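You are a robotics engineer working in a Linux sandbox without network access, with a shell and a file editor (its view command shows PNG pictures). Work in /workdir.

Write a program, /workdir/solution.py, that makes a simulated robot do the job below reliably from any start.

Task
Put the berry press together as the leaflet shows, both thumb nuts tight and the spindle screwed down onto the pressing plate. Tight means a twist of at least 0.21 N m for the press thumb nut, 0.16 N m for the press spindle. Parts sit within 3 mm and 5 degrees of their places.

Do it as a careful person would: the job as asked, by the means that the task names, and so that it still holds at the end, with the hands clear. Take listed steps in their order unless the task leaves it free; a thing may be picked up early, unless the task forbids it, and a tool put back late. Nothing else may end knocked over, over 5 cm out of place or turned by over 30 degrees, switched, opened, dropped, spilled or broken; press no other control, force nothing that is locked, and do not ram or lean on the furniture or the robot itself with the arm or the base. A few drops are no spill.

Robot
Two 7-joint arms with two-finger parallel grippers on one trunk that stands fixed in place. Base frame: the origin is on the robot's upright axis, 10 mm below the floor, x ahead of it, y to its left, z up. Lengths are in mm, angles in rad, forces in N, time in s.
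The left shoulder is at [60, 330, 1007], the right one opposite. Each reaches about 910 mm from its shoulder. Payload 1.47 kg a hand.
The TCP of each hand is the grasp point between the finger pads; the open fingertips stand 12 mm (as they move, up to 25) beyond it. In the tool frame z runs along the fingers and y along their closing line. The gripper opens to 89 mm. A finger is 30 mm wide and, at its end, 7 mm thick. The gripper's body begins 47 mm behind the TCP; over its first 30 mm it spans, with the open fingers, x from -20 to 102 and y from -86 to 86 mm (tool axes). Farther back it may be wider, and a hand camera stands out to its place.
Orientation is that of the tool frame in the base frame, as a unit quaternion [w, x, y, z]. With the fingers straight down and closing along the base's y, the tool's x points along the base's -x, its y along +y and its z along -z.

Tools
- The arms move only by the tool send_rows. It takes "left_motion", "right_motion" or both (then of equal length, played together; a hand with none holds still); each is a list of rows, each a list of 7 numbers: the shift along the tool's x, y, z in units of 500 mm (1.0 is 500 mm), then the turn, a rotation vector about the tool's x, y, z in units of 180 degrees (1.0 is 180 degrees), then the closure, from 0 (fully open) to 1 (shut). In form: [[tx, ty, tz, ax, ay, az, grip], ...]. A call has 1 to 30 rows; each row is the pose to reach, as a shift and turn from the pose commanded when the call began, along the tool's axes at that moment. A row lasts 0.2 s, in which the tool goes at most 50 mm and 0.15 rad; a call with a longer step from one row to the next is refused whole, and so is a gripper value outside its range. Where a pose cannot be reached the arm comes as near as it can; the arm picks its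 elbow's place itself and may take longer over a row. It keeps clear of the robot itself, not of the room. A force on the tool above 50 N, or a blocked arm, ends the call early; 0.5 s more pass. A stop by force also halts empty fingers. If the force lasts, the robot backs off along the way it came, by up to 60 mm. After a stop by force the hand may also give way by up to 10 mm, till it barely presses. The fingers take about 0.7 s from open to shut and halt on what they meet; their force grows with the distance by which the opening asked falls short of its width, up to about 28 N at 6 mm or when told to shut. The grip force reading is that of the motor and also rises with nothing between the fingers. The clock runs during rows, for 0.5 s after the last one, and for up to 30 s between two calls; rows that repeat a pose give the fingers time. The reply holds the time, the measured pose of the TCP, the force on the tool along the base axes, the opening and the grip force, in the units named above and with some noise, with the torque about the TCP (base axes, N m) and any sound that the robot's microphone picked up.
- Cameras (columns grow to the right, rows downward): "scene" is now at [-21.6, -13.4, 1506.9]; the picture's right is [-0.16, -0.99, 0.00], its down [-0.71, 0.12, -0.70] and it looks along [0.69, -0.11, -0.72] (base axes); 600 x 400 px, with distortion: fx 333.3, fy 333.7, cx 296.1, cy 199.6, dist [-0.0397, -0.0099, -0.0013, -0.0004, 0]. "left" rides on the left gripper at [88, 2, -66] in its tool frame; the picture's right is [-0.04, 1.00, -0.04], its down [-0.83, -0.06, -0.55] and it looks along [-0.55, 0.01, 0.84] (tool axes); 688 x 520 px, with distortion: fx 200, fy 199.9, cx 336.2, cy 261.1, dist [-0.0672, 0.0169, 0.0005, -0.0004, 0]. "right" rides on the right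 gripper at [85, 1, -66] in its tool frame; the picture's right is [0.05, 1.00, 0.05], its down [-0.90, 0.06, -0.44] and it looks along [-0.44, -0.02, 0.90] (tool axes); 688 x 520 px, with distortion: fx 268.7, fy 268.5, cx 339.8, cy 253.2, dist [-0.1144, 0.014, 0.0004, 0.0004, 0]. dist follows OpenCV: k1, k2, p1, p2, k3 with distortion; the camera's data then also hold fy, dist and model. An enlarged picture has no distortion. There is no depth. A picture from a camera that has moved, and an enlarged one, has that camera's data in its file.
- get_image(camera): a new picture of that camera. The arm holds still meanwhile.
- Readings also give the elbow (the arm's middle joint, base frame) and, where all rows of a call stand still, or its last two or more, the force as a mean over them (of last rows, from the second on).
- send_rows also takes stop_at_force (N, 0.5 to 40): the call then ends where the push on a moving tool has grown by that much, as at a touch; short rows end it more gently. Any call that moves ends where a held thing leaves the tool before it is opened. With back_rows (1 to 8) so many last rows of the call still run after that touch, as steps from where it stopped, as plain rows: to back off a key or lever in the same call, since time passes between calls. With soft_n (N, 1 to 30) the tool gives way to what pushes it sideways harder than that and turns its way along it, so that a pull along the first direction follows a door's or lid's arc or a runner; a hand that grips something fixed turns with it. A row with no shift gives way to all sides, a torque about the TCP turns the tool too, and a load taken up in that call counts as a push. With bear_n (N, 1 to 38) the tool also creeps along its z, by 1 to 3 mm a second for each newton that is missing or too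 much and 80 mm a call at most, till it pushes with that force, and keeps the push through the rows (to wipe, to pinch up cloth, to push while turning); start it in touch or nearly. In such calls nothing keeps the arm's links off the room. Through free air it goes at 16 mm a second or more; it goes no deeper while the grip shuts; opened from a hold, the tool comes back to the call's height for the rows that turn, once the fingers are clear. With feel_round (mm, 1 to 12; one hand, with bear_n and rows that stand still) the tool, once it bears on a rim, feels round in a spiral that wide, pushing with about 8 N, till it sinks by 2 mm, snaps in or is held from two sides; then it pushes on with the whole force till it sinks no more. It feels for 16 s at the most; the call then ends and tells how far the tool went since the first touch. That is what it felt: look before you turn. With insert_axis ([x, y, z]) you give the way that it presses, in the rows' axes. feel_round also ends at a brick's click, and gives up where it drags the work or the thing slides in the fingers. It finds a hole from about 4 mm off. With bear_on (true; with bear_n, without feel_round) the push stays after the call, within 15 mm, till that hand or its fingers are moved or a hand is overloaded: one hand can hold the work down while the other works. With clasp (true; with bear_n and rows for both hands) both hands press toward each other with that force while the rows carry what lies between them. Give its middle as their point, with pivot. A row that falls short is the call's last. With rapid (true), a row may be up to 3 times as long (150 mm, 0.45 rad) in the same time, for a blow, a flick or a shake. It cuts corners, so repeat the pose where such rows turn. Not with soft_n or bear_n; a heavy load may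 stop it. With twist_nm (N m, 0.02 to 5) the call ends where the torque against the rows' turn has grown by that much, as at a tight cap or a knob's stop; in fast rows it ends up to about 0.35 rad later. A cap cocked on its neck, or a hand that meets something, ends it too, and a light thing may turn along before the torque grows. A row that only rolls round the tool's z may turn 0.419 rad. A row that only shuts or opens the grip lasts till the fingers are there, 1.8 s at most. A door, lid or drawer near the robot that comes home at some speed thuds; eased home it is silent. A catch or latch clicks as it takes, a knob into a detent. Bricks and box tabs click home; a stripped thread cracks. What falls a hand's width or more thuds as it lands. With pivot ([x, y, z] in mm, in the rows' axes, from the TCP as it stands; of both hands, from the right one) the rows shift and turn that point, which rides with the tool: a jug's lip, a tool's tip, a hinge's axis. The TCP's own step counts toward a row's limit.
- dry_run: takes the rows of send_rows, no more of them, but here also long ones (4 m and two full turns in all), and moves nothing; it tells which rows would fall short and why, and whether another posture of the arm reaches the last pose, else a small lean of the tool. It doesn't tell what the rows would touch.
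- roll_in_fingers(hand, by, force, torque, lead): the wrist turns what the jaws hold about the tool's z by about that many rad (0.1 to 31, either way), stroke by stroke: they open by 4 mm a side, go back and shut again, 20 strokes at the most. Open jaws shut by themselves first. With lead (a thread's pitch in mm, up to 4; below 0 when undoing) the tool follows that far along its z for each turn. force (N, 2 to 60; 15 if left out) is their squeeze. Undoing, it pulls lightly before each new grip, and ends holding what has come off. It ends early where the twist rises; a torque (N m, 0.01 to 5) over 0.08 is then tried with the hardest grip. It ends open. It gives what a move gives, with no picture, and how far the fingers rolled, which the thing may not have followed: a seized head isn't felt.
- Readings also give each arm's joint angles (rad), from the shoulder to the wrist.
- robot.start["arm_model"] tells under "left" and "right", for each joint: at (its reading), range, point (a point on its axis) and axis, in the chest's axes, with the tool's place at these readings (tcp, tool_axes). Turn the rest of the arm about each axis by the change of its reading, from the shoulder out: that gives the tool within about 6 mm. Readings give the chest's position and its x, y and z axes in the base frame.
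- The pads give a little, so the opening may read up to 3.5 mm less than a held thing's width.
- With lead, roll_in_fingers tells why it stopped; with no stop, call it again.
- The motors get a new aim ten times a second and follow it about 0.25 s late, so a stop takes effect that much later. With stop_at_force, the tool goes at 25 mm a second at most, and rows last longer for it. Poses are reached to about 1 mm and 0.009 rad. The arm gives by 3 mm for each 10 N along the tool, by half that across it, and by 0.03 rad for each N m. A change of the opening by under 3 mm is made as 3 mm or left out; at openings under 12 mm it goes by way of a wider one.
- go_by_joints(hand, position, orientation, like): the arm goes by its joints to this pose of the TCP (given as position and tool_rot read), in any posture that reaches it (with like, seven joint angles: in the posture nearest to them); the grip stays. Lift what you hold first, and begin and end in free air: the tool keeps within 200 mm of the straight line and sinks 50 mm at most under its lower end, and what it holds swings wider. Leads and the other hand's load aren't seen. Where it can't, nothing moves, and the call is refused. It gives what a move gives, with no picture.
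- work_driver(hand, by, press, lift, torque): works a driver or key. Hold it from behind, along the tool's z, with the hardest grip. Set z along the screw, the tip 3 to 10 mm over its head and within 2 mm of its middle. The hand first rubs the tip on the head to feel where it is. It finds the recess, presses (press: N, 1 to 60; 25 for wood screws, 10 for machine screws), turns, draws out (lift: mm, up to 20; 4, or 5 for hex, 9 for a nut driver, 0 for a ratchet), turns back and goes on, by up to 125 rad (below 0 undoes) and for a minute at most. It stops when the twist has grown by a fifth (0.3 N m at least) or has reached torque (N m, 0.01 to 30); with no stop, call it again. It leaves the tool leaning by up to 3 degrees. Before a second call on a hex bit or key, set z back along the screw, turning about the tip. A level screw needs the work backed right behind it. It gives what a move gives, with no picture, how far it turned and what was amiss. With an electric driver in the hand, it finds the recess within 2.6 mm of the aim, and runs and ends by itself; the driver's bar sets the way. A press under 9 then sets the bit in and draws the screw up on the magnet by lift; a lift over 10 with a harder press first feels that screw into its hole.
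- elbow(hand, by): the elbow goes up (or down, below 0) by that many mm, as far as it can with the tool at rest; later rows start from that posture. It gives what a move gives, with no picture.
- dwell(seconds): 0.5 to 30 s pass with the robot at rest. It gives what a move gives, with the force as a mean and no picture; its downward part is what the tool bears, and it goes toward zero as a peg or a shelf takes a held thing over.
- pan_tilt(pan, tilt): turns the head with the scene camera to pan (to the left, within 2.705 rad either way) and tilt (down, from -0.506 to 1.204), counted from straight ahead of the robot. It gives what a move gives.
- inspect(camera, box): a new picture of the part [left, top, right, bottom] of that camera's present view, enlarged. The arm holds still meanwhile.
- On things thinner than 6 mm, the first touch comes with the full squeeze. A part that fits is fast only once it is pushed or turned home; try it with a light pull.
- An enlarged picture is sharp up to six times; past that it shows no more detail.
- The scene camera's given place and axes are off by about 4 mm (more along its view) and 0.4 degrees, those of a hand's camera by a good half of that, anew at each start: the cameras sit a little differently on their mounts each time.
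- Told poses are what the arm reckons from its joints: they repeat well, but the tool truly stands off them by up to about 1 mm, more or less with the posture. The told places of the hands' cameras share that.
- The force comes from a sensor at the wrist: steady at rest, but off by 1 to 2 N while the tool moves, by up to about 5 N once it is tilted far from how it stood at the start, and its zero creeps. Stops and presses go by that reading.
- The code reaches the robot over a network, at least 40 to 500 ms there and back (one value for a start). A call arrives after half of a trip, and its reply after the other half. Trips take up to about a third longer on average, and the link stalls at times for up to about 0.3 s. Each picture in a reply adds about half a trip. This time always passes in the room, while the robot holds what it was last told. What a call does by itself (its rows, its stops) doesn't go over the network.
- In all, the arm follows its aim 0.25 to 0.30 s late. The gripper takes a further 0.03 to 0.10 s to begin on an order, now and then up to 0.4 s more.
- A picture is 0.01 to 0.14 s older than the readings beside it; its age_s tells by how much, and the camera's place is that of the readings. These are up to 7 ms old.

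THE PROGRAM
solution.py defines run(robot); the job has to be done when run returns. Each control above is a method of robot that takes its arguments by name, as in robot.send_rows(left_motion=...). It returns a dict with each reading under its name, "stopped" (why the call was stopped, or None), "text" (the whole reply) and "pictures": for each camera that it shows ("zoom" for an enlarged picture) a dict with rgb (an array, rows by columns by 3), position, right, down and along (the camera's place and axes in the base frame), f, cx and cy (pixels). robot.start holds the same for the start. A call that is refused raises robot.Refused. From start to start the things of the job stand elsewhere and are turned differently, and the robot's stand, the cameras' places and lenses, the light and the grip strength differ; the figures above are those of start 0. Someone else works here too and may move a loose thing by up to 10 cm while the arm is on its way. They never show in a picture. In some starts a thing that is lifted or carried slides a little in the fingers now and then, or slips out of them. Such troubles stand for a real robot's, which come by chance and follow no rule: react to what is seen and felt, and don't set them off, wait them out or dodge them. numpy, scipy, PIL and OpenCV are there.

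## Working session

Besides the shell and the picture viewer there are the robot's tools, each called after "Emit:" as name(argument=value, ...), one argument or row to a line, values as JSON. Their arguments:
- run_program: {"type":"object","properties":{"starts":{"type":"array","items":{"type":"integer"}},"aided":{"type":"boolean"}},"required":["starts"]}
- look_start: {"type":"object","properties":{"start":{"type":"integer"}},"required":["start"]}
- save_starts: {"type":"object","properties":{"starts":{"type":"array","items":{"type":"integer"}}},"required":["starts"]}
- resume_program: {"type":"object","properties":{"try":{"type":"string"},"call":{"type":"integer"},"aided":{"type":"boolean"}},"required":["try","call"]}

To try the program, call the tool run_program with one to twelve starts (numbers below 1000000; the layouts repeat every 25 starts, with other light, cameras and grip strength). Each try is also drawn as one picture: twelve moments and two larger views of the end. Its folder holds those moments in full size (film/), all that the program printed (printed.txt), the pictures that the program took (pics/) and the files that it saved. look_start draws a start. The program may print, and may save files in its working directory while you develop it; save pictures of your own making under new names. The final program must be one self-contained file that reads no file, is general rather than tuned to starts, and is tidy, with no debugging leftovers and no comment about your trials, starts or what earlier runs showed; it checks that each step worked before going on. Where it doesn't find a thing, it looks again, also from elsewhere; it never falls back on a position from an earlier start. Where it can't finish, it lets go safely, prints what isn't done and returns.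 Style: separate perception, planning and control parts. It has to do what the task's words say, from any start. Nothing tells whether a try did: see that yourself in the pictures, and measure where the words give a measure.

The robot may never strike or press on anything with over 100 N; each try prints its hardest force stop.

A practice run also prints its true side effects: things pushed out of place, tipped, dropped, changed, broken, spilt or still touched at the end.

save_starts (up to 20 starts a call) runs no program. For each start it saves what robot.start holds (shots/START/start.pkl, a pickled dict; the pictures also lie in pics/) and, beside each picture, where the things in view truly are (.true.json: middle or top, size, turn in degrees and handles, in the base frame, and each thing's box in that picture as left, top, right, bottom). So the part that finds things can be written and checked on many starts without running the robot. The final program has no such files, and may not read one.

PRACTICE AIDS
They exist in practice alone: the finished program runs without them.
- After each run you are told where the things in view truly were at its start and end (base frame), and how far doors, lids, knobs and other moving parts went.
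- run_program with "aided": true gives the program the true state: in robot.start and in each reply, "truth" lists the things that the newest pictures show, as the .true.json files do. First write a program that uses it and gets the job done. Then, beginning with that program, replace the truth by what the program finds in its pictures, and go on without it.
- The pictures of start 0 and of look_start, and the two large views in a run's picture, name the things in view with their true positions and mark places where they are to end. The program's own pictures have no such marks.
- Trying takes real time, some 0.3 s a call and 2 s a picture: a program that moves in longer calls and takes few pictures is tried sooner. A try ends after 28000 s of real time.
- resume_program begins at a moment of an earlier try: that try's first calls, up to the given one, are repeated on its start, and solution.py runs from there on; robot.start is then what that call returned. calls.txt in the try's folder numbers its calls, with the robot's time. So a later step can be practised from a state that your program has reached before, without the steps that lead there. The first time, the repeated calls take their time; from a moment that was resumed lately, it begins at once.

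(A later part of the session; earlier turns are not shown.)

```bash
cd /workdir && cat src/c_perception.py
```

```text
# ======================================================================================
# Perception: the things' edges are matched to the edges in several pictures
# ======================================================================================

DIRECTION_BINS = 16
SURE = {"pan": 0.45, "rack": 0.3, "leaflet": 0.3, "stave": 0.5, "hoop": 0.55, "plate": 0.48, "beam": 0.55, "nut": 0.48, "spindle": 0.4}


class Camera:
    """A camera's lens, its told place on its carrier, and how far that place is found to be off."""

    def __init__(self, name, picture, carrier):
        self.name, self.lens = name, picture
        self.mount = inverse(carrier) @ frame(picture["position"], picture["along"], picture["right"])
        self.error = np.zeros(6)
        self.doubt = np.repeat([5, 0.007] if name == "scene" else [2.5, 0.004], 3)

    def box_round(self, point, radius, carrier):
        """The part of the picture that shows all within this radius of the point."""
        seen = apply(inverse(carrier @ self.mount), point)
        ray = seen[:2] / max(seen[2], 1.0)
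        k1, k2 = self.lens.get("dist", (0, 0))[:2]
        bend = 1 + k1 * min(ray @ ray, 2) + k2 * min(ray @ ray, 2) ** 2
        size = np.array(self.lens["rgb"].shape[1::-1])
        half = size * np.clip(radius * self.lens["f"] / max(seen[2], 1.0) / size[1], 1 / 12, 1 / 2)
        middle = np.clip(ray * bend * self.lens["f"] + (self.lens["cx"], self.lens["cy"]), half, size - half)
        return [int(round(side)) for side in (*(middle - half), *(middle + half))]


class View:
    """An enlarged picture of a point, with the parts of the robot that may be in the way."""

    def __init__(self, camera, picture, point, robot_parts):
        self.camera, self.sway = camera, 1.5 if camera.name == "scene" else 0.5
        self.told = frame(picture["position"], picture["along"], picture["right"])
        self.robot_parts = [part for part in robot_parts if part.distance(origin(self.told)) > 12]
        self.focal, self.centre = picture["f"], np.array([picture["cx"], picture["cy"]]) - 0.5
        self.pixel = max(dot(point - origin(self.told), axis(self.told, 2)), 50) / self.focal
        opponent = np.float32([[0.58, 0.58, 0.58], [1.2, -1.2, 0], [0.55, 0.55, -1.1]])
        self.image = cv2.GaussianBlur(np.sqrt(picture["rgb"] * np.float32(255)) @ opponent.T, (0, 0), 0.9)
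        slopes = [cv2.Sobel(self.image, -1, *order, scale=1 / 8) for order in ((1, 0), (0, 1))]
        self.faint = max(1.5, 2.2 * float(np.median(norm(np.dstack(slopes)[::3, ::3]))))
        self.edge_maps = None

    @property
    def pose(self):
        return self.told @ shift(self.camera.error[:3]) @ turn(self.camera.error[3:])

    def project(self, points):
        seen = apply(inverse(self.pose), points)
        return seen[..., :2] * (self.focal / np.maximum(seen[..., 2:], 1)) + self.centre

    def frames(self, pixels):
        return ((pixels > 3) & (pixels < np.array(self.image.shape[1::-1]) - 4)).all(-1)

    def shows(self, points, things):
        """Which points are in the picture, and hidden neither by the robot nor by these things."""
        eye, shown = origin(self.pose), self.frames(self.project(points))
        for part in self.robot_parts:
            shown &= ~part.hides(points, eye, 0.8)
        for thing in things:
            shown &= ~thing.hides(points, eye)
        return shown

    def visible_edges(self, thing, others):
        """The thing's edge samples that this view should show, in the thing's own frame."""
        points, directions = thing.outline(origin(self.pose))
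        shown = self.shows(points, others)
        return thing.local(points[shown]), directions[shown] @ thing.pose[:3, :3]

    def straight_edges(self):
        """The lines of sight to both ends of each longer straight edge in the picture."""
        layers = [np.clip(layer - np.median(layer) + 150, 0, 255).astype(np.uint8) for layer in cv2.split(self.image * np.float32((0.8, 2, 2)))]
        found = [cv2.createLineSegmentDetector(0, 0.6).detect(layer)[0] for layer in layers]
        ends = np.vstack([np.empty((0, 1, 4))] + [lines for lines in found if lines is not None]).reshape(-1, 2, 2)
        ends = ends[np.argsort(-norm(ends[:, 0] - ends[:, 1]))[:400]]
        return np.dstack([(ends - self.centre) / self.focal, np.ones((len(ends), 2))]) @ self.pose[:3, :3].T

    def colours(self, points):
        pixels = self.project(points).astype(np.float32).reshape(-1, points.shape[-2], 2)
        return cv2.remap(self.image, pixels, None, cv2.INTER_LINEAR, borderMode=cv2.BORDER_REPLICATE).reshape(points.shape)

    def find_edges(self):
        """One map for each direction: how clear an edge of that direction runs close to each pixel."""
        dx, dy = [cv2.Sobel(self.image, -1, *order, scale=1 / 8) for order in ((1, 0), (0, 1))]
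        cosine, sine = [cv2.GaussianBlur(part, (0, 0), 0.8) for part in (dot(dy, dy) - dot(dx, dx), -2 * dot(dx, dy))]
        power, twice = cv2.cartToPolar(cosine, sine)
        crest = power / (cv2.dilate(power, np.ones((3, 3))) + 1e-6)
        clear = 255 * np.minimum(1.3 * crest, 1) * power / (power + self.faint**2)
        reach = int(np.clip(round(1.3 / self.pixel), 1, 5))
        disc = cv2.getStructuringElement(cv2.MORPH_ELLIPSE, (2 * reach + 1,) * 2)
        twice, steps = (twice * (255.9 / 2 / np.pi)).astype(np.uint8), np.arange(256) * 2 * np.pi / 256
        maps = []
        for k in range(DIRECTION_BINS):
            tuning = np.exp(-(wrap(steps - 2 * np.pi * k / DIRECTION_BINS) / (36 * DEG)) ** 4).astype(np.float32)
            maps.append(cv2.GaussianBlur(cv2.dilate((clear * tuning[twice]).astype(np.uint8), disc), (0, 0), 0.6 * reach))
        maps = np.array(maps, np.int16)
        return np.pad((maps - maps.sum(0, np.int16) // (2 * DIRECTION_BINS))[:, 3:-3, 3:-3], ((0, 0), (3, 3), (3, 3)))

    def support(self, points, directions):
        """How clearly (0 to 1) the picture has an edge near each point and along its direction."""
        if self.edge_maps is None:
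            self.edge_maps = self.find_edges()
        to_camera = inverse(self.pose).astype(np.float32)
        seen, along = apply(to_camera, np.float32(points)), np.float32(directions) @ to_camera[:3, :3].T
        depth = np.maximum(seen[..., 2], 1)
        u, v = seen[..., 0] / depth, seen[..., 1] / depth
        slope = np.arctan2(along[..., 1] - v * along[..., 2], along[..., 0] - u * along[..., 2])
        bins = np.rint(slope * (DIRECTION_BINS / np.pi)).astype(int) % DIRECTION_BINS
        columns = np.clip(u * self.focal + self.centre[0] + 0.5, 0, self.image.shape[1] - 1).astype(int)
        rows = np.clip(v * self.focal + self.centre[1] + 0.5, 0, self.image.shape[0] - 1).astype(int)
        return self.edge_maps[bins, rows, columns] / np.float32(255)

    def nearest_edges(self, points, directions, reach):
        """For each edge sample: the way across it, how far that way the picture has it, and how clearly."""
        across = unit(np.cross(directions, points - origin(self.pose)))
        step = self.pixel / 2
        offsets = step * np.arange(-round(reach / step) - 3, round(reach / step) + 4)
        lines = points[:, None] + across[:, None] * offsets[:, None]
        profile = np.mean([self.colours(lines + k * self.pixel * directions[:, None]) for k in (-2, 0, 2)], 0)
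        slope, offsets = norm(profile[:, 4:] - profile[:, :-4]) / 2, offsets[3:-3]
        peaks = slope[:, 1:-1] * (slope[:, 1:-1] >= slope[:, 2:]) * (slope[:, 1:-1] > slope[:, :-2])
        clear = peaks**2 / (peaks**2 + self.faint**2)
        best = np.argmax(clear * peaks**0.3 * np.exp(-((offsets / reach) ** 2)), 1)
        return across, offsets[best], clear[np.arange(len(best)), best]


class Play:
    """How far a thing may be from where it is thought to be: shifts, turns (degrees) and growth."""

    def __init__(self, shifts, turns, growth=0.0, axes=np.eye(4)):
        self.spread = np.r_[np.broadcast_to(shifts, 3), np.broadcast_to(turns, 3) * DEG, growth] + 1e-6
        self.axes = axes[:3, :3]


def resting_play(thing, spread):
    """The play of a thing at rest: one that stands squarely on something stays on it."""
    if thing.kind in ("pan", "rack", "stave") and abs(axis(thing.pose, 2)[2]) > np.cos(2 * DEG):
        return Play((spread, spread, 0.1), (0.05, 0.05, spread))
    return Play(spread, spread)


def fit(views, plays, others, reaches=(4, 2.5, 1.5, 1.2), calibrate=False):
    """Moves the things (the keys of plays) onto their edges in the views, and notes how well each matches.

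    Each view may be off a little as a whole; with calibrate, the cameras' errors are found too.
    """
    things = list(plays)
    cameras = list(dict.fromkeys(view.camera for view in views)) if calibrate else []
    spreads = {**{thing: plays[thing].spread for thing in things}, **{camera: camera.doubt for camera in cameras},
               **{view: np.full(3, view.sway) for view in views}}
    ends = np.cumsum([len(spread) for spread in spreads.values()])
    block = {key: slice(end - len(spread), end) for (key, spread), end in zip(spreads.items(), ends)}
    spread, state = np.concatenate(list(spreads.values())), np.zeros(ends[-1])
    for camera in cameras:
        state[block[camera]] = camera.error
    samples = {}
    for stage, reach in enumerate(reaches):
        rows, found = [], []
        for view, (number, thing) in itertools.product(views, enumerate(things)):
            eye, camera_axes = origin(view.pose), view.pose[:3, :3]
            if stage in (0, len(reaches) - 2):
                samples[view, thing] = view.visible_edges(thing, [other for other in things + others if other is not thing])
            points, directions = samples[view, thing]
            if not len(points):
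                continue
            points, directions, wide = thing.world(points), directions @ thing.pose[:3, :3].T, max(reach, 2.2 * view.pixel)
            across, offsets, clear = view.nearest_edges(points + state[block[view]], directions, wide)
            arms, axes, row = points - thing.middle, plays[thing].axes, np.zeros((len(points), len(state)))
            row[:, block[thing]] = np.column_stack([across @ axes, np.cross(arms, across) @ axes, dot(arms, across)])
            row[:, block[view]] = across
            if calibrate:
                row[:, block[view.camera]] = -np.hstack([across @ camera_axes, np.cross(points - eye, across) @ camera_axes])
            rows.append(row)
            found.append(np.column_stack([offsets, clear, np.full((len(row), 2), (wide / 2, number))]))
        if not rows:
            break
        rows, (offsets, clear, scatter, owner) = np.vstack(rows) * spread, np.vstack(found).T
        misses = offsets
        for slack in (3, 2, 1.5, 1, 1, 1):
            weighted = rows.T * clear / (1 + (misses / scatter / slack) ** 2) ** 2 / (2 * scatter) ** 2
            step = np.linalg.solve(weighted @ rows + np.eye(len(state)), weighted @ offsets - state / spread)
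            misses = offsets - rows @ step
        step *= spread
        state += step
        for camera in cameras:
            camera.error = state[block[camera]].copy()
        for number, thing in enumerate(things):
            move, axes, middle = step[block[thing]], plays[thing].axes, thing.middle
            thing.pose, thing.size = turn(axes @ move[3:6]) @ thing.pose, thing.size * (1 + move[6])
            thing.pose = shift(middle + axes @ move[:3] - thing.middle) @ thing.pose
            hits = (clear * np.exp(-((misses / scatter / 1.3) ** 2)))[owner == number]
            thing.match, thing.seen = hits.sum() / (len(hits) + 10), len(hits)


def probe(views, poses, samples):
    """For many poses at once: how well the views bear out edge samples, given for each view in the poses' frame."""
    turned, total = np.float32(poses[:, :3, :3].transpose(0, 2, 1)), 0
    for view, (points, directions) in zip(views, samples):
        total = total + view.support(np.float32(points) @ turned + origin(poses)[:, None], np.float32(directions) @ turned).sum(1)
    return total


def refit(views, thing, plays, others, poses=()):
    """Like fit; but where one of these other poses of the thing proves clearly better, that one is taken."""
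    starts = [thing]
    if len(poses):
        samples = [view.visible_edges(thing, others + [other for other in plays if other is not thing]) for view in views]
        borne = probe(views, poses, [(thing.size * points, directions) for points, directions in samples])
        starts += first(4, distinct(thing.at(poses[k]) for k in np.argsort(-borne)))
    trials = []
    for start in starts:
        copies = {other: other.at(start.pose if other is thing else other.pose) for other in plays}
        fit(views, {copies[other]: play for other, play in plays.items()}, others, (5, 3.5, 2.5, 1.5, 1, 0.8))
        trials.append((copies[thing].match + 0.03 * (start is thing), copies))
    for other, best in max(trials, key=lambda trial: trial[0])[1].items():
        other.pose, other.match, other.seen = best.pose, best.match, best.seen


def level_grid(centre, span, cell):
    """Points of a level square grid, so many cells either way from the centre."""
    steps = cell * np.arange(-span, span + 1)
    return np.float32(centre + np.stack(np.meshgrid(steps, steps, 0, indexing="ij"), -1)[:, :, 0])


def summits(heights, count, apart=2):
    """The grid cells of the highest local maxima."""
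    tops = np.argwhere(heights >= cv2.dilate(heights, np.ones((2 * apart + 1,) * 2)))
    return tops[np.argsort(-heights[tuple(tops.T)])[:count]]


def sweep(views, guesses, radius, cell=2.0):
    """Slides each guess over a level square round its place; yields places, those best borne out by edges first."""
    centre = guesses[0].middle * (1, 1, 0)
    extent = max(norm((guess.middle - centre)[:2]) + 1.2 * guess.size * guess.shape.radius for guess in guesses)
    span, border = round(radius / cell), int(extent / cell) + 2
    grid = level_grid(centre, span + border, cell)
    compass = np.array([direction * np.cos(rise) + Z * np.sin(rise) for rise, number in ((0, 32), (0.35, 24), (0.9, 10))
                        for direction in towards(np.arange(number) * 2 * np.pi / number)][16:] + [Z])
    eye = np.mean([origin(view.pose) for view in views], 0)
    layers, peaks = {}, []
    for guess in guesses:
        points, directions = [part[:: len(part) // 160 + 1] for part in guess.outline(eye)]
        cells = np.rint((points - centre) / (cell, cell, 1.5 * cell)).astype(int) + (border, border, 0)
        total = np.zeros((2 * span + 1,) * 2, np.int16)
        for (i, j, level), way in zip(cells.tolist(), abs(directions @ compass.T).argmax(1).tolist()):
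            if (level, way) not in layers:
                layer = np.mean([view.support(grid + 1.5 * cell * level * Z, compass[way]) for view in views], 0)
                layers[level, way] = (120 * layer).astype(np.int8)
            total += layers[level, way][i : i + 2 * span + 1, j : j + 2 * span + 1]
        peaks += [(total[i, j] / len(points), guess, (i - span, j - span, 0)) for i, j in summits(total, 40)]
    peaks.sort(key=lambda peak: -peak[0])
    return distinct(guess.at(shift(cell * np.array(cells)) @ guess.pose) for _, guess, cells in peaks[:500])


def distinct(things):
    """Yields those of the things that aren't nearly the same as an earlier one."""
    kept = np.empty((0, 12))
    for thing in things:
        marks = np.r_[thing.middle / 4.5, thing.pose[:3, :3].ravel() / 0.3]
        if (abs(kept - marks).max(1) > 1).all():
            kept = np.vstack([kept, marks])
            yield thing


def first(count, things):
    return list(itertools.islice(things, count))


def is_there(thing):
    """Whether a thing that was known has been seen again well enough."""
    return thing.match > 0.7 * SURE[thing.kind] * thing.seen / (thing.seen + 10)


def by_match(things):
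    return sorted(things, key=lambda thing: -thing.match)


def attitudes(kind, fallen):
    """The ways that a thing may lie about, or may have come to lie in a fall: (height of its underside, rotation)."""
    def ways(floors, rotation, span, step):
        return [(floor, turn(angle * DEG * Z) @ rotation) for floor in floors for angle in np.arange(-span / 2, span / 2, step)]

    def tilted(floors, tilts, step):
        return [way for tilt in tilts for way in ways(floors, turn(tilt * DEG * Y), 360, step / max(np.sin(tilt * DEG), 0.001))]

    upright, low, high = np.eye(4), (0, 6, BOARD_TOP), (22, RAIL_TOP, 45, PAN_FLOOR - 2)
    if kind in ("rack", "leaflet"):
        return ways([0], upright, 90, 1.5)
    if kind == "stave":
        return ways((0, BOARD_TOP) + fallen * (SLOT_FLOOR,), upright, 180, 7.5)
    if kind == "beam":
        lies = [((0, BOARD_TOP, 24), 0), ([BOARD_TOP], 3.5)] + fallen * [(low, slope) for slope in (3, 7, 11, 15)]
        return [way for floors, slope in lies for way in ways(floors, turn(slope * DEG * X), 360 if slope else 180, 2)]
    if kind == "spindle":
        standing = ways([BOARD_TOP], upright, 60, 15) + ways((0, BOARD_TOP), turn(np.pi * Y), 60, 15)
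        return standing + tilted([0], (66.5, 76, 86), 5) + tilted([BOARD_TOP], [76], 5) + fallen * tilted(low + high, (55, 70, 85, 100), 6)
    if kind == "nut":
        return tilted(low + (RAIL_TOP,), (0, 180), 1) + tilted((0, BOARD_TOP), [25], 12) + fallen * tilted(low + high, (0, 25, 55, 90, 125, 155, 180), 15)
    return tilted(low, [0], 1) + fallen * tilted(low + high, (0, 6, 12, 19, 27) if kind == "hoop" else (0, 7, 15, 104, 112, 120), 6)


def dark_spots(views, scene, centre, radius):
    """Where all views show something as dark and as large as the spindle's knob, lying or standing."""
    spots = []
    for height in (28, 58, 92):
        grid = level_grid((*centre[:2], scene.table + height), round(radius / 4), 4)
        shown = np.array([view.shows(grid.reshape(-1, 3), scene.things).reshape(grid.shape[:2]) for view in views])
        light = np.array([abs(view.colours(grid)) @ (1, 1, 0.4) / np.median(view.image[::4, ::4, 0]) for view in views])
        seen = (shown.sum(0) >= min(2, len(views))) & (scene.depth_on_table(grid) > 0)
        dark = cv2.GaussianBlur(seen * np.maximum(1 - (light * shown).max(0), 0), (0, 0), 2.5)
        spots += [(dark[i, j], grid[i, j]) for i, j in summits(dark, 2, 8)]
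    return [spot for darkness, spot in sorted(spots, key=lambda spot: -spot[0])[:4] if darkness > 0.1]


def loose_edges(views, scene):
    """Straight edges in space that all views show, and that belong neither to the table nor to a known thing."""
    edges = [np.empty((0, 2, 3))]
    for (a, rays_a), (b, rays_b) in itertools.permutations([(origin(view.pose), view.straight_edges()) for view in views], 2):
        planes_a, planes_b = [unit(np.cross(rays[:, 0], rays[:, 1])) for rays in (rays_a, rays_b)]
        ends = a + rays_a[:, None] * (planes_b @ (b - a) / (rays_a @ planes_b.T + 1e-9)).transpose(0, 2, 1)[..., None]
        sight, length, height = unit(ends.mean(2) - b), norm(ends[:, :, 0] - ends[:, :, 1]), ends[..., 2].mean(2) - scene.table
        within = dot(unit(rays_b[:, 0]) - sight, unit(rays_b[:, 1]) - sight) < 0
        edges.append(ends[within & (abs(planes_a @ planes_b.T) < 0.98) & (abs(length - 62) < 42) & (abs(height - 85) < 80)])
    edges = np.vstack(edges)
    points, directions = np.linspace(edges[:, 0], edges[:, 1], 8, axis=1), unit(edges[:, 1] - edges[:, 0])[:, None]
    borne = np.mean([view.support(points, directions).mean(1) for view in views], 0)
    apart = np.min([thing.distance(points[:, 1::3]) for thing in scene.things], 0).mean(1)
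    return edges[np.argsort(-(borne * (apart > 2.5)) ** 4 * norm(edges[:, 1] - edges[:, 0]))[:80]]


def fallen_staves(views, scene):
    """Yields staves, lying or leaning anyhow, that have one of the loose edges as a long edge; the likeliest first."""
    section, length, guesses = scene.size * np.array(oblong((-20, 20), (-5, 5))), scene.size * STAVE_LENGTH, []
    wires = np.vstack([loop(section, z, 10) for z in (2, length - 2)] + [line((x, y, 0), (x, y, length), 14) for x, y in section])
    rolls = np.array([turn(roll * DEG * Z) @ shift(x, y, -length / 2) for roll in range(0, 360, 6) for x, y in section[:2]])
    for a, b in loose_edges(views, scene):
        slack = max(length - norm(b - a), 0) / 2
        poses = np.vstack([frame((a + b) / 2, b - a, X + Y) @ shift(slide * Z) @ rolls for slide in np.arange(-slack, slack + 1, 3)])
        borne = probe(views, poses, [(wires[:, :3], wires[:, 3:])] * len(views))
        guesses += [(borne[k], Thing("stave", poses[k], scene.size)) for k in np.argsort(-borne)[:3]]
    return distinct(guess for _, guess in sorted(guesses, key=lambda guess: -guess[0]))


def search(views, scene, kind, centre, radius, count=1, fallen=False):
    """Up to so many things of this kind that the views show round the centre, the best matches first."""
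    def candidates(spot, anchor, reach):
        guesses = []
        for floor, rotation in attitudes(kind, fallen):
            guess = Thing(kind, rotation, 1.0 if kind == "leaflet" else scene.size)
            offset = (*(spot - guess.world(anchor))[:2], scene.table + guess.size * floor - guess.skin[:, 2].min())
            guesses.append(guess.at(shift(offset) @ guess.pose))
        return sweep(views, guesses, reach, max(2.0, 2 * min(view.pixel for view in views)))

    if kind == "spindle":
        found = (guess for spot in dark_spots(views, scene, centre, radius + 30) for guess in first(4, candidates(spot, 85 * Z, 16)))
        return best_fits(views, scene, (guess.at(guess.pose @ turn(roll * DEG * Z)) for guess in found for roll in (0, 20, 40)), 1)
    guesses = candidates(centre, SHAPES[kind].middle, radius)
    if kind == "stave" and fallen:
        guesses = filter(None, itertools.chain.from_iterable(itertools.zip_longest(fallen_staves(views, scene), guesses)))
    return best_fits(views, scene, guesses, count)


def best_fits(views, scene, guesses, count):
    """Fits the guesses, a dozen at a time, and gives the best that are on the table and in nothing else's place."""
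    kept, others = [], [thing for thing in scene.things if thing.kind != "leaflet"]

    def possible(thing, slack):
        return (scene.depth_on_table(thing.middle) > 0 and thing.skin[:, 2].min() > scene.table - 2 * slack
                and overlap(thing, others + kept) < slack and all(norm(thing.middle - ghost.middle) > 5 for ghost in scene.ghosts))

    doubtful, misses = [], 0
    while len(kept) < count and misses < 2:
        batch, known = first(12, (guess for guess in guesses if possible(guess, 4.5))), len(kept)
        for guess in batch:
            fit(views, {guess: resting_play(guess, 4) if len(views) > 1 else Play((6, 6, 0), (0, 0, 4))}, others + kept)
        for guess in by_match(batch):
            if len(kept) < count and possible(guess, 3):
                (kept if guess.match > SURE[guess.kind] else doubtful).append(guess)
        misses += len(kept) == known
    return (by_match(kept) + by_match(doubtful)[:1])[:count]


def overlap(thing, others):
    """How deep the thing and any of the others reach into each other; negative if they are apart."""
    depth, cores = -10.0, thing.world([solid.corners.mean(0) for solid in thing.shape.solids])
    for other in others:
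        if norm(thing.middle - other.middle) < thing.shape.radius + other.shape.radius + 10:
            near = other.skin[norm(other.skin - thing.middle) < thing.shape.radius]
            depth = max(depth, -np.r_[other.distance(np.vstack([thing.skin, cores])), thing.distance(near)].min())
    return depth


def glimpse_pan(view, scene, centre):
    """The likeliest pans in one view, taking the table to be about as high as tables are."""
    guesses = [Thing("pan", shift(*centre[:2], scene.table) @ turn(angle * DEG * Z), size)
               for angle in range(-48, 49, 3) for size in np.arange(0.89, 1.06, 0.025)]
    found = first(8, sweep([view], guesses, 220, 2.5))
    for guess in found:
        fit([view], {guess: Play((5, 5, 0), (0, 0, 4), 0.02)}, [])
    return first(2, distinct(by_match(found)))


def size_up_pan(views, rough):
    """The pan's height, size and place from several views, given roughly where it is."""
    guesses = [Thing("pan", shift(rise * Z) @ rough.pose @ turn(angle * DEG * Z), rough.size * growth)
               for rise in range(-30, 31, 3) for angle in (-2, 0, 2) for growth in (0.975, 1, 1.025)]
    found = first(4, sweep(views, guesses, 50))
    for guess in found:
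        fit(views, {guess: Play(4, (0.1, 0.1, 3), 0.02)}, [], (4, 3, 2, 1.5, 1.2))
    return by_match(found)[0]


def find_table_edge(views, scene):
    """The table's front edge as a pose whose x points onto the table: the first long edge before the rack."""
    rack = scene.one("rack")
    start = rack.world((-25, -96.5, 0))
    angles, gaps = heading(axis(rack.pose, 0)) + np.arange(-16, 16, 0.25) * DEG, np.arange(4.0, 130)
    ahead, along = towards(angles)[:, None, None], towards(angles + np.pi / 2)[:, None, None]
    points = start - gaps[:, None, None] * ahead - np.arange(10.0, 330, 5)[:, None] * along
    borne = np.mean([view.support(points, along).mean(-1) for view in views], 0)
    best = borne.max(0)
    nearest = np.argmax(best > 0.8 * best.max())
    nearest += np.argmax(best[nearest : nearest + 6])
    angle = angles[borne[:, nearest].argmax()]
    return shift(start - gaps[nearest] * towards(angle)) @ turn(angle * Z), best[nearest]
```

```bash
cd /workdir && cat src/d_planning.py
```

```text
# ======================================================================================
# Planning: which hand takes a thing how, where it looks from, and which way it goes
# ======================================================================================

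LONGEST_STRETCH = 633.0
STRIDE, TURN_STRIDE = 30.0, 0.135


def posture(hand, tools):
    """For tool poses: the arm's stretch from shoulder to wrist, and the wrist's twist, bend and roll."""
    x, z = axis(tools, 0), axis(tools, 2)
    flange = origin(tools) - HAND_LENGTH * z - SHOULDER[hand]
    forearm = unit(flange)
    for _ in range(6):
        out = unit(forearm - dot(forearm, z)[..., None] * z)
        wrist = flange - WRIST_OFFSET * out
        stretch = norm(wrist)
        corner = np.arccos(np.clip((stretch**2 + FOREARM**2 - UPPER_ARM**2) / (2 * stretch * FOREARM), -1, 1))
        slope = (np.arcsin(wrist[..., 2] / stretch) - corner - FOREARM_BEND)[..., None]
        ahead = towards(heading(wrist))
        forearm = ahead * np.cos(slope) + Z * np.sin(slope)
    under = ahead * np.sin(slope) - Z * np.cos(slope)
    twist = np.arctan2(dot(z, np.cross(forearm, under)), dot(z, under))
    return stretch, twist, angle_between(forearm, z), np.arctan2(dot(x, np.cross(z, out)), dot(x, out))


def strain(hand, tools):
    """How near these tool poses bring the arm to one of its limits: 0 is easy, over 1 is too much."""
    stretch, twist, bend, roll = posture(hand, tools)
    margins = [(LONGEST_STRETCH - stretch) / 30, (stretch - 250) / 60, (110 - abs(twist) / DEG) / 40,
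               (bend / DEG - 20) / 15, (158 - abs(roll) / DEG) / 60]
    return np.maximum(1 - np.min(margins, 0), 0)


def eased(hand, tool):
    """The tool pose, leant toward the shoulder if that is needed to reach it."""
    leans = [frame(origin(tool), *apply(turn(angle * DEG * unit(np.cross(origin(tool) - SHOULDER[hand], Z))), tool.T[[2, 0], :3]))
             for angle in range(0, 40, 2)]
    return leans[np.argmax(posture(hand, np.array(leans))[0] < LONGEST_STRETCH)]


def aloft(tool):
    """The tool pose, raised to where the hand and its load are over all things."""
    return shift(max(1130 - tool[2, 3], 0) * Z) @ tool


def tool_pose(position, yaw, lean=(0, 0, 0)):
    """Fingers down and the tool's x at this heading, then leant by a level rotation vector."""
    return shift(position) @ turn(lean) @ frame((0, 0, 0), -Z, towards(yaw))


def steps(hand, start, goal, stride=STRIDE):
    """Tool poses from start to goal, one for each row; the wrist rolls the way round that it can."""
    def parts(tool):
        lean, ahead = swing(-Z, axis(tool, 2)), heading(origin(tool) - SHOULDER[hand])
        return np.r_[origin(tool), ahead + wrap(heading(axis(turn(-lean) @ tool, 0)) - ahead), lean]

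    begin, change = parts(start), parts(goal) - parts(start)
    count = int(max(norm(change[:3]) / stride, 1.05 * (abs(change[3]) + norm(change[4:])) / TURN_STRIDE)) + 1
    return [tool_pose(part[:3], part[3], part[4:]) for part in begin + np.outer(np.arange(1, count + 1) / count, change)]


def clearance(pose, boxes, cloud, enough):
    """How far the cloud's points stay from boxes that are given in the frame of a pose."""
    points = apply(inverse(pose), cloud)
    for k in (1, 0, 2):
        points = points[(points[:, k] > boxes[:, k, 0].min() - enough) & (points[:, k] < boxes[:, k, 1].max() + enough)]
    outside = [np.maximum(boxes[:, k, :1] - points[:, k], points[:, k] - boxes[:, k, 1:]) for k in range(3)]
    return np.sqrt(sum(np.maximum(part, 0) ** 2 for part in outside).min(initial=enough**2))


def lowest(pose, boxes):
    return (boxes * pose[2, :3, None]).min(2).sum(1).min() + pose[2, 3]


def cloud_of(things):
    return np.vstack([np.empty((0, 3))] + [thing.skin for thing in things])


def route(hand, start, goal, gap, scene, load=None):
    """Tool poses from start to goal, over the things and no higher than need be; None if there's no way."""
    cloud, bodies = cloud_of(scene.without(load)), [(np.eye(4), hand_boxes(gap))]
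    if load:
        bodies.append((inverse(start) @ load.pose, load.size * load.shape.bounds[None]))

    def room(tool):
        return np.array([min(clearance(tool @ grip, boxes, cloud, 22), lowest(tool @ grip, boxes) - scene.table - RAIL_TOP)
                         for grip, boxes in bodies])

    def passable(tools, least):
        _, _, _, roll = posture(hand, np.array(tools))
        return (strain(hand, np.array(tools)).max() < limit and abs(np.diff(roll)).max(initial=0) < 1
                and all((room(tool) >= least - 2).all() for tool in tools))

    limit, at_start, at_goal = max(1.2, strain(hand, start) + 0.1), room(start), room(goal)
    if passable(steps(hand, start, goal, STRIDE / 2), 22 if norm(origin(goal - start)) > 40 else np.minimum(at_start, at_goal)):
        return steps(hand, start, goal)
    for height in np.arange(max(start[2, 3], goal[2, 3]), scene.table + 480, 20):
        above = [eased(hand, shift(0, 0, height - tool[2, 3]) @ tool) for tool in (start, goal)]
        up, across, down = steps(hand, start, above[0]), steps(hand, *above), steps(hand, above[1], goal)
        if passable(across, 22) and passable(up, at_start - 0.3 * abs(at_start)) and passable(down, at_goal - 0.3 * abs(at_goal)):
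            return up + across + down
    return None


class Grasp:
    """A way to hold a thing, in the thing's own frame.

    The fingers close along one axis and point down, tilted about it. The spot on the thing comes to lie
    so far (bite) behind the fingertips, and so far (aside) from their middle toward their lower edge.
    """

    def __init__(self, width, spare, spot, closing, tilt, bite, aside=0.0, cost=0.0):
        self.width, self.opening, self.tilt = width, width + spare, tilt
        self.cost = cost + abs(tilt) / 30
        along = apply(turn(tilt * DEG * closing), unit(closing * closing[2] - Z))
        across = np.cross(closing, along)
        self.pose = frame(spot + along * (bite - fingertips(width)) + aside * np.sign(across[2]) * across, along, across)
        self.boxes = np.unique(np.vstack([hand_boxes(width), hand_boxes(self.opening)]), axis=0)

    def turned(self, twin):
        grasp = copy.copy(self)
        grasp.pose = twin @ self.pose
        return grasp

    def squared(self, grip):
        """A thing's pose in the tool frame, once the closing fingers have centred it and turned it square to them."""
        seen = grip @ self.pose
        return frame(origin(seen) * (1, 0, 1), axis(seen, 2) * (1, 0, 1), axis(seen, 0) * (1, 0, 1)) @ inverse(self.pose)


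def grasps_of(thing):
    """The ways to hold a thing; the steeply tilted ones only where it has to be set upright."""
    size, lying = thing.size, lean_of(thing) > 36 * DEG

    def tilts(gentle, steep=()):
        return sorted({sign * tilt for tilt in gentle + (steep if lying else ()) for sign in (1, -1)})

    if thing.kind == "stave":
        top = (size * STAVE_LENGTH - 13) * Z
        by_faces = [Grasp(10 * size, 12, top, Y, tilt, bite, cost=(13 - bite) / 20)
                    for tilt in tilts((0, 7, 14, 21, 30), (45, 65)) for bite in ((13, 2, -9) if lying else (13,))]
        by_edges = [Grasp(40 * size, 14, top - 20 * Z + 3.3 * np.sign(tilt) * Y, X, tilt, 0, -15) for tilt in tilts((), (45, 58, 70))]
        return by_faces + by_edges + [Grasp(40 * size, 14, top, X, tilt, 10, cost=2) for tilt in tilts((0, 12, 24))]
    if thing.kind == "hoop":
        wall, draft = size * np.array([63, 0, HOOP_HEIGHT]), unit(X + 0.058 * Z)
        return [Grasp(19.5, 14, wall, side * draft, tilt, 12 - abs(tilt) / 6) for side in (1, -1) for tilt in tilts((0, 8, 16))]
    if thing.kind == "plate":
        return [Grasp(35.7 * size, 16, (size * PLATE_HEIGHT - 12) * Z, Y, tilt, 14) for tilt in tilts((0, 8, 16, 24), (45, 65))]
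    if thing.kind == "beam":
        return [Grasp(32 * size, 18, 2.5 * Z, X, tilt, 0, 15 * (tilt != 0)) for tilt in tilts((0, 10, 20))]
    if thing.kind == "nut":
        return [Grasp(29.5 * size, 16, (3 + abs(tilt) / 9) * Z, Y, tilt, 0, min(abs(tilt) / 3, 8), cost=0.3 * (tilt != 0))
                for tilt in tilts((0, 8, 16, 24, 32), (40, 50))] + [
            Grasp(29.5 * size, 16, (size * NUT_HEIGHT - 1.5) * Z, Y, tilt, 0, 15 * (160 < abs(tilt) < 180))
            for tilt in tilts((), (120, 135, 150, 168, 180))]
    knob = size * (KNOB_FOOT + 8) * Z
    return [Grasp(47.4 * size, 18, knob, Y, tilt, 11) for tilt in tilts((0, 8, 16, 24, 32), (42, 52, 62, 72, 82, 95, 110))]


def twins(thing):
    """The turns of a thing about its middle that leave it looking the same."""
    count = 2 if thing.kind in ("stave", "beam") else 32
    flips = [np.eye(4), turn(np.pi * X)] if thing.kind == "stave" else [np.eye(4)]
    middle = thing.size * thing.shape.middle[2] * Z
    return np.array([shift(middle) @ flip @ turn(k * 2 * np.pi / count * Z) @ shift(-middle) for flip in flips for k in range(count)])


def lean_of(thing):
    """How far the thing is from standing the right way up."""
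    return angle_between(axis(thing.pose @ twins(thing), 2), Z).min()


class Holds:
    """For a thing where it is, or in a seat: what it costs each hand to hold and raise it by each grasp, and as which twin."""

    def __init__(self, thing, grasps, others, scene, seat=None):
        self.grasps, self.seat = grasps, seat
        self.costs, self.twins = np.full((len(HANDS), len(grasps)), np.inf), {}
        thing, rise = (thing.at(seat.pose), seat.depth + 12) if seat else (thing, 30)
        loose = [other for other in others if other in scene.loose()]
        if seat and any(overlap(thing.at(shift(height * Z) @ thing.pose), loose) > 0 for height in (0, rise)):
            return
        turns, cloud = twins(thing), cloud_of(others)
        floor, cloud = min(thing.skin[:, 2].min(), scene.table + 2 * BOARD_TOP), cloud[norm(cloud - thing.middle) < 350]
        for (h, hand), (g, grasp) in itertools.product(enumerate(HANDS), enumerate(grasps)):
            tools = thing.pose @ turns @ grasp.pose
            effort = np.maximum(strain(hand, tools), strain(hand, shift(rise * Z) @ tools))
            efforts = effort**2 + abs(posture(hand, tools)[3]) / 20 + 2 * (1 + axis(tools, 2)[:, 2])
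            efforts += grasp.cost + scene.setbacks[thing.kind, hand, grasp.tilt] / 2
            for k in np.argsort(np.where(effort < 1, efforts, np.inf)):
                if effort[k] >= 1 or efforts[k] >= self.costs[h, g]:
                    break
                room = clearance(tools[k], grasp.boxes, cloud, 12) if lowest(tools[k], grasp.boxes) > floor + 0.5 else 0
                cost = efforts[k] + 3 / (1 + room) - 3 / 13
                if room > 0.4 and cost < self.costs[h, g]:
                    self.costs[h, g], self.twins[h, g] = cost, turns[k]

    def cost_to(self, target):
        return (self.costs + target.costs).min()

    def move_to(self, target):
        """The cheapest way to carry the thing to the target's seat without changing the grip."""
        best = np.unravel_index((self.costs + target.costs).argmin(), self.costs.shape)
        taken_as, put_as = self.twins[best], target.twins[best]
        return Move(HANDS[best[0]], self.grasps[best[1]].turned(taken_as), target.seat, put_as @ inverse(taken_as))


Move = collections.namedtuple("Move", "hand grasp seat twin")


def rests(thing, scene):
    """Seats where the thing can be left for a moment, to be taken another way."""
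    rack, quarter = scene.one("rack"), np.pi / 2
    if thing.kind == "stave":
        seats = [Seat(rack, shift(x, y, BOARD_TOP) @ turn(quarter * Z), RAIL_TOP - BOARD_TOP) for x in GROOVES for y in (-45, 0, 45)]
    elif thing.kind == "nut":
        on_rails = [(NUT_HEIGHT, 2 * quarter), (13.7, quarter), (13.7, -quarter)] * int(lean_of(thing) > 100 * DEG)
        seats = [Seat(rack, shift(x, 115, BOARD_TOP), 0) for x in GROOVES[:3]]
        seats += [Seat(rack, shift(x, 0, RAIL_TOP + z) @ turn(tilt * X), 0) for x in GROOVES[:2] for z, tilt in on_rails]
    elif thing.kind == "spindle":
        seats = [Seat(rack, shift(*SOCKET, BOARD_TOP), SOCKET_TOP - BOARD_TOP)]
        seats += [Seat(rack, shift(x, 195, 5.4) @ turn(-76 * DEG * Y), 0) for x in (100, 150)]
    else:
        seats = [Seat(rack, shift(np.mean(GROOVES), 0, RAIL_TOP), 0)]
    return [seat for seat in seats if overlap(thing.at(seat.pose), scene.without(thing, rack)) < -4]


def plan_move(thing, seat, scene):
    """The next move that brings the thing to its seat, or to a rest from which it can get there; None if there's none."""
    others, grasps = scene.without(thing), grasps_of(thing)
    source, target = Holds(thing, grasps, others, scene), Holds(thing, grasps, others, scene, seat)
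    to_go = {target: 0}
    if source.cost_to(target) > 6:
        stops = [Holds(thing, grasps, others, scene, rest) for rest in rests(thing, scene)]
        for stop in stops * 3:
            to_go[stop] = 1 + min(stop.cost_to(later) + cost for later, cost in to_go.items())
    best = min(to_go, key=lambda stop: source.cost_to(stop) + to_go[stop])
    return source.move_to(best) if np.isfinite(source.cost_to(best) + to_go[best]) else None


def pair_up(things, seats, scene):
    """Shares like things out among their seats; gives the pairs, those with a seat that is hard to get at first."""
    grasps, placed = grasps_of(things[0].at(seats[0].pose)), {seat: things[0].at(seat.pose) for seat in seats}
    sources = [Holds(thing, grasps, scene.without(thing), scene) for thing in things]
    targets = [Holds(things[0], grasps, scene.without(*things) + [placed[other] for other in seats if other is not seat], scene, seat)
               for seat in seats]
    costs = np.array([[min(source.cost_to(target), 12) for target in targets] for source in sources])
    pairs = sorted(zip(*linear_sum_assignment(costs)), key=lambda pair: (costs[pair] >= 12, -targets[pair[1]].costs.min()))
    return [(things[row], seats[column]) for row, column in pairs]


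def screwing_pose(thing):
    """The hand, the tool pose and the grasp for turning a nut or the spindle about its upright axis."""
    grasp = next(grasp for grasp in grasps_of(thing) if grasp.tilt == 0)
    position = origin(thing.pose @ grasp.pose) + 3 * Z
    tools = {hand: tool_pose(position, heading(position - SHOULDER[hand])) for hand in HANDS}
    hand = min(HANDS, key=lambda hand: posture(hand, tools[hand])[0])
    return hand, tools[hand], grasp


def stand_off(hand, tool, grasp, scene, thing):
    """The pose, back along the fingers, from which the open hand goes in to a grasp or to which it withdraws."""
    cloud, poses = cloud_of(scene.without(thing)), [eased(hand, tool @ shift(-back * Z)) for back in (42, 60, 80, 110)]
    rooms = [min(clearance(shift(rise * Z) @ pose, grasp.boxes, cloud, 7) for rise in (0, 25, 60)) for pose in poses]
    return poses[np.argmax(rooms)]


def viewpoint(hand, mount, start, point, direction, distance, scene):
    """A tool pose from which the hand's camera sees the point from about this direction, and its cost."""
    sight = unit(Z - 0.27 * X)
    ahead, tools = heading(point - SHOULDER[hand]), []
    for yaw, forward, sideways in itertools.product(range(-135, 136, 27), range(-10, 45, 9), range(-30, 31, 10)):
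        tool = tool_pose((0, 0, 0), ahead + yaw * DEG, DEG * (sideways * towards(ahead) - forward * towards(ahead + np.pi / 2)))
        tools.append(shift(point - apply(tool, origin(mount) + distance * sight)) @ tool)
    tools = np.array(tools)
    effort = strain(hand, tools)
    costs = (angle_between(-tools[:, :3, :3] @ sight, direction) / (8 * DEG)) ** 2 + effort**2
    costs += angle_between(axis(tools, 0), axis(start, 0)) + angle_between(axis(tools, 2), -Z)
    cloud, boxes = cloud_of(scene.things), hand_boxes(WIDEST)
    for k in np.argsort(costs):
        if effort[k] < 1 and clearance(tools[k], boxes, cloud, 40) > 35 and lowest(tools[k], boxes) > scene.table + 140:
            return tools[k], costs[k]
    return None, np.inf


def search_spots(near, scene):
    """Spots to look at for a thing: where it is likely to be, then all of the table within reach, nearest first."""
    grid = [np.array([x, y, scene.table + 20]) for x in (450, 620, 790) for y in range(-700, 701, 200)]
    grid = [spot for spot in grid if scene.depth_on_table(spot) > -30 and norm(spot - near) > 70]
    return [np.array([*near[:2], scene.table + 20])] + sorted(grid, key=lambda spot: norm(spot - near))


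def waiting_pose(hand, scene):
    """Where a hand waits: out of the other's way, with its camera turned toward where the press is built."""
    side, middle = np.sign(SHOULDER[hand][1]), np.mean([pan.middle[1] for pan in scene.all("pan")] or [0])
    position = np.array([400, side * max(500, side * middle + 370), 1077])
    away = heading(position - (580, middle, 0))
    return tool_pose(position, away, 28 * DEG * towards(away + np.pi / 2))


def pan_goal(scene):
    """A free place for the pan, on the table and within good reach of both hands."""
    pan = scene.one("pan")
    centre, tree = origin(pan.pose), cKDTree(cloud_of(scene.without(pan))[:, :2])
    places = centre + np.stack(np.meshgrid(np.arange(-360, 1, 8), np.arange(-200, 201, 8), 0), -1).reshape(-1, 3)
    room = np.min([tree.query((places + share * (centre - places))[:, :2])[0] for share in (0, 0.2, 0.4, 0.6)], 0)
    spans = np.sort([norm((places - SHOULDER[hand])[:, :2]) for hand in HANDS], 0)
    costs = (np.maximum(spans[0] - 570, 0) / 20) ** 2 + (np.maximum(spans[1] - 600, 0) / 45) ** 2 + norm(places - centre) / 200
    costs += (np.maximum(140 * pan.size - room, 0) / 2) ** 2 + (np.maximum(130 - scene.depth_on_table(places), 0) / 25) ** 2
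    return places[np.argmin(np.where(scene.depth_on_table(places) > 85 * pan.size, costs, np.inf))]


def plan_tow(pan, goal):
    """The hand and the tool poses that tow the pan by its spout; like a trailer, it swings in behind the hand."""
    def track(end):
        tail, marks = spout + wheelbase * axis(pan.pose, 0), []
        for spot in np.linspace(spout, end, int(norm(end - spout) / 2.4) + 2):
            marks.append((spot, unit(tail - spot)))
            tail = spot + wheelbase * marks[-1][1]
        return marks

    def tools(tilt):
        return [tool_pose(spot, heading(ahead), tilt * DEG * np.cross(ahead, Z)) @ shift(-10 * Z) for spot, ahead in track(end)]

    spout, wheelbase = pan.world(SPOUT), 187 * pan.size
    end = spout + goal - origin(pan.pose)
    for _ in range(8):
        end = end + 0.7 * (goal + pan.size * SPOUT[0] * track(end)[-1][1] - end) * (1, 1, 0)
    ways = itertools.product(HANDS, map(tools, (10, 15, 20, 25, 30)))
    return min(ways, key=lambda way: strain(way[0], np.array(way[1])).max())
```

```bash
cd /workdir && cat src/e_control.py
```

```text
# ======================================================================================
# Control: the robot's calls, and what the hands feel
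# ======================================================================================


class Mishap(Exception):
    """A step hasn't gone as planned."""


class Refusal(Mishap):
    """The robot has refused a call."""


class Dropped(Mishap):
    """The thing that a hand held has left it."""


class Arm:
    """One arm. Rows count from the pose last commanded, so that pose is kept as its aim."""

    def __init__(self, body, hand):
        self.body, self.hand = body, hand
        self.aim, self.opening = self.pose, self.gap
        self.load = self.grip = None

    def reading(self, name):
        return np.array(self.body.readings[f"{self.hand}_{name}"], float)

    @property
    def pose(self):
        return shift(self.reading("position")) @ turn(Rotation.from_quat(np.roll(self.reading("tool_rot"), -1)).as_rotvec())

    @property
    def gap(self):
        return float(self.reading("finger_gap"))

    def send(self, poses, **options):
        """Goes through these tool poses, one to a row. Gives why it was stopped, or None."""
        for begin in range(0, len(poses), 20):
            part = poses[begin : begin + 20]
            moves = inverse(self.aim) @ np.array(part)
            closure = np.clip(1 - self.opening / WIDEST, 0, 1)
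            rows = [np.r_[origin(move) / 500, rotation_vector(move) / np.pi, closure].tolist() for move in moves]
            reply = self.body.call("send_rows", **{f"{self.hand}_motion": rows}, **options)
            stopped, miss = reply["stopped"], norm(origin(self.pose - part[-1]))
            self.aim = self.pose if stopped or miss > (2.5 if "short" in reply["text"] else 12) else part[-1]
            self.follow_load(stopped)
            if stopped or miss > 12:
                return stopped or "the arm fell short"
        return None

    def follow_load(self, stopped):
        if self.load:
            self.load.pose = self.pose @ self.grip
            if self.gap < 3 or "left the tool" in (stopped or ""):
                kind, self.load = self.load.kind, None
                raise Dropped(f"the {kind} slipped out of the {self.hand} hand")

    def follow(self, poses, **options):
        """Goes through poses in free air."""
        stopped = self.send(poses, **options)
        if stopped:
            raise Mishap(f"the {self.hand} arm was stopped: {stopped}")

    def move(self, goal, stride=STRIDE, **options):
        self.follow(steps(self.hand, self.aim, goal, stride), **options)

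    def go(self, goal, scene):
        """Goes to a pose by a way that keeps clear of the things. Gives why it was stopped, or None."""
        poses = route(self.hand, self.aim, goal, max(self.gap, self.opening), scene, self.load)
        return self.send(poses) if poses else "it has no clear way"

    def travel(self, goal, scene):
        """Like go; if that fails or winds the arm up, it starts afresh from the waiting pose."""
        if self.go(goal, scene) or self.wound_up():
            self.send(steps(self.hand, self.aim, eased(self.hand, aloft(self.aim)), 15))
            self.go(waiting_pose(self.hand, scene), scene)
            self.unwind(aloft(waiting_pose(self.hand, scene)))
            self.unwind(eased(self.hand, aloft(goal)))
            stopped = self.go(goal, scene)
            if stopped:
                raise Mishap(f"the {self.hand} arm was stopped: {stopped}")

    def corrected(self, goal):
        """The pose to command, near the present one, so that the measured pose becomes the goal."""
        return goal @ inverse(self.pose) @ self.aim

    def settle(self, goal):
        """Brings the measured pose onto a goal nearby, as closely as the joints' steps allow."""
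        for close_enough in (0.5, 0.8, 1.2):
            miss = inverse(self.pose) @ goal
            if max(norm(origin(miss)), 150 * norm(rotation_vector(miss))) < close_enough:
                break
            poses = steps(self.hand, self.aim, self.corrected(goal), 5)
            self.follow(poses + poses[-1:], stop_at_force=8)

    def feel(self, offset, force, stride=4.0):
        """Moves by an offset, slowly, until it touches something. Tells whether it did."""
        return self.send(steps(self.hand, self.aim, shift(offset) @ self.aim, stride), stop_at_force=force) is not None

    def reach(self, goal, force):
        """Goes in to a grasp along the fingers, slowly and ready to stop. Gives how far short of it the hand ended."""
        self.settle(goal @ shift(0, 0, max(apply(inverse(goal), origin(self.pose))[2], -110)))
        self.send(steps(self.hand, self.aim, self.corrected(goal), 5), stop_at_force=force)
        return norm(origin(goal - self.pose))

    def jaws(self, opening):
        self.opening = opening
        self.send([self.aim] * 2)

    def hold(self, thing):
        """Notes that the thing, as it now stands, rides with the hand."""
        self.load, self.grip = thing, inverse(self.pose) @ thing.pose

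    def release(self, opening):
        self.load = None
        self.jaws(opening)

    def roll(self, angle, lead, torque):
        """Screws what is between the fingers, and ends open. Gives why it stopped early, or None."""
        self.load = None
        reply = self.body.call("roll_in_fingers", hand=self.hand, by=angle, lead=lead, torque=torque)
        self.aim, self.opening = self.pose, self.gap
        return reply["stopped"]

    def shoulder_turn(self, tool):
        """The first joint's angle with which the upper arm faces this tool pose."""
        return float(-np.sign(SHOULDER[self.hand][1]) * heading(origin(tool) - SHOULDER[self.hand]))

    def wound_up(self):
        """Whether the shoulder or the wrist has flipped over, so that a joint would soon come to its end."""
        joints = self.reading("joint angles")
        return joints[5] < 0.1 or (abs(joints[0] - self.shoulder_turn(self.pose)) > 1.7 and abs(joints[1]) > 0.5)

    def unwind(self, goal):
        """Goes from free air to free air by the joints, into the arm's plainest posture, if the arm can."""
        orientation = np.roll(Rotation.from_matrix(goal[:3, :3]).as_quat(), 1).tolist()
        with contextlib.suppress(Refusal):
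            reply = self.body.call("go_by_joints", hand=self.hand, position=origin(goal).tolist(), orientation=orientation,
                                   like=[self.shoulder_turn(goal), 0, 0, 1.7, 0, 1.4, 0])
            self.aim = self.pose
            self.follow_load(reply["stopped"])

    def solids(self):
        """The hand and the arm's links, as far as they can hide things from a camera."""
        elbow, wrist = self.reading("elbow"), apply(self.pose, -(HAND_LENGTH + 10) * Z)
        links = [drum(58, -50, norm(end - elbow) + 30, frame(elbow, end - elbow, Y), 8) for end in (SHOULDER[self.hand], wrist)]
        return links + [box(*sides, self.pose) for sides in hand_boxes(self.gap)]


class Body:
    """The robot, with its newest readings, its arms and its cameras."""

    def __init__(self, robot):
        self.robot, self.readings = robot, dict(robot.start)
        self.arms = {hand: Arm(self, hand) for hand in HANDS}
        self.cameras = {name: Camera(name, picture, self.carrier(name)) for name, picture in robot.start["pictures"].items()}

    def call(self, control, **arguments):
        try:
            reply = getattr(self.robot, control)(**arguments)
        except self.robot.Refused as refusal:
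            raise Refusal(f"{control} was refused: {refusal}") from refusal
        self.readings.update(reply)
        return reply

    def carrier(self, camera):
        return self.arms[camera].pose if camera in self.arms else np.eye(4)

    def look(self, name, point, radius):
        """An enlarged picture, by this camera, of what lies round a point."""
        camera = self.cameras[name]
        reply = self.call("inspect", camera=name, box=camera.box_round(point, radius, self.carrier(name)))
        return View(camera, reply["pictures"]["zoom"], point, [solid for arm in self.arms.values() for solid in arm.solids()])
```

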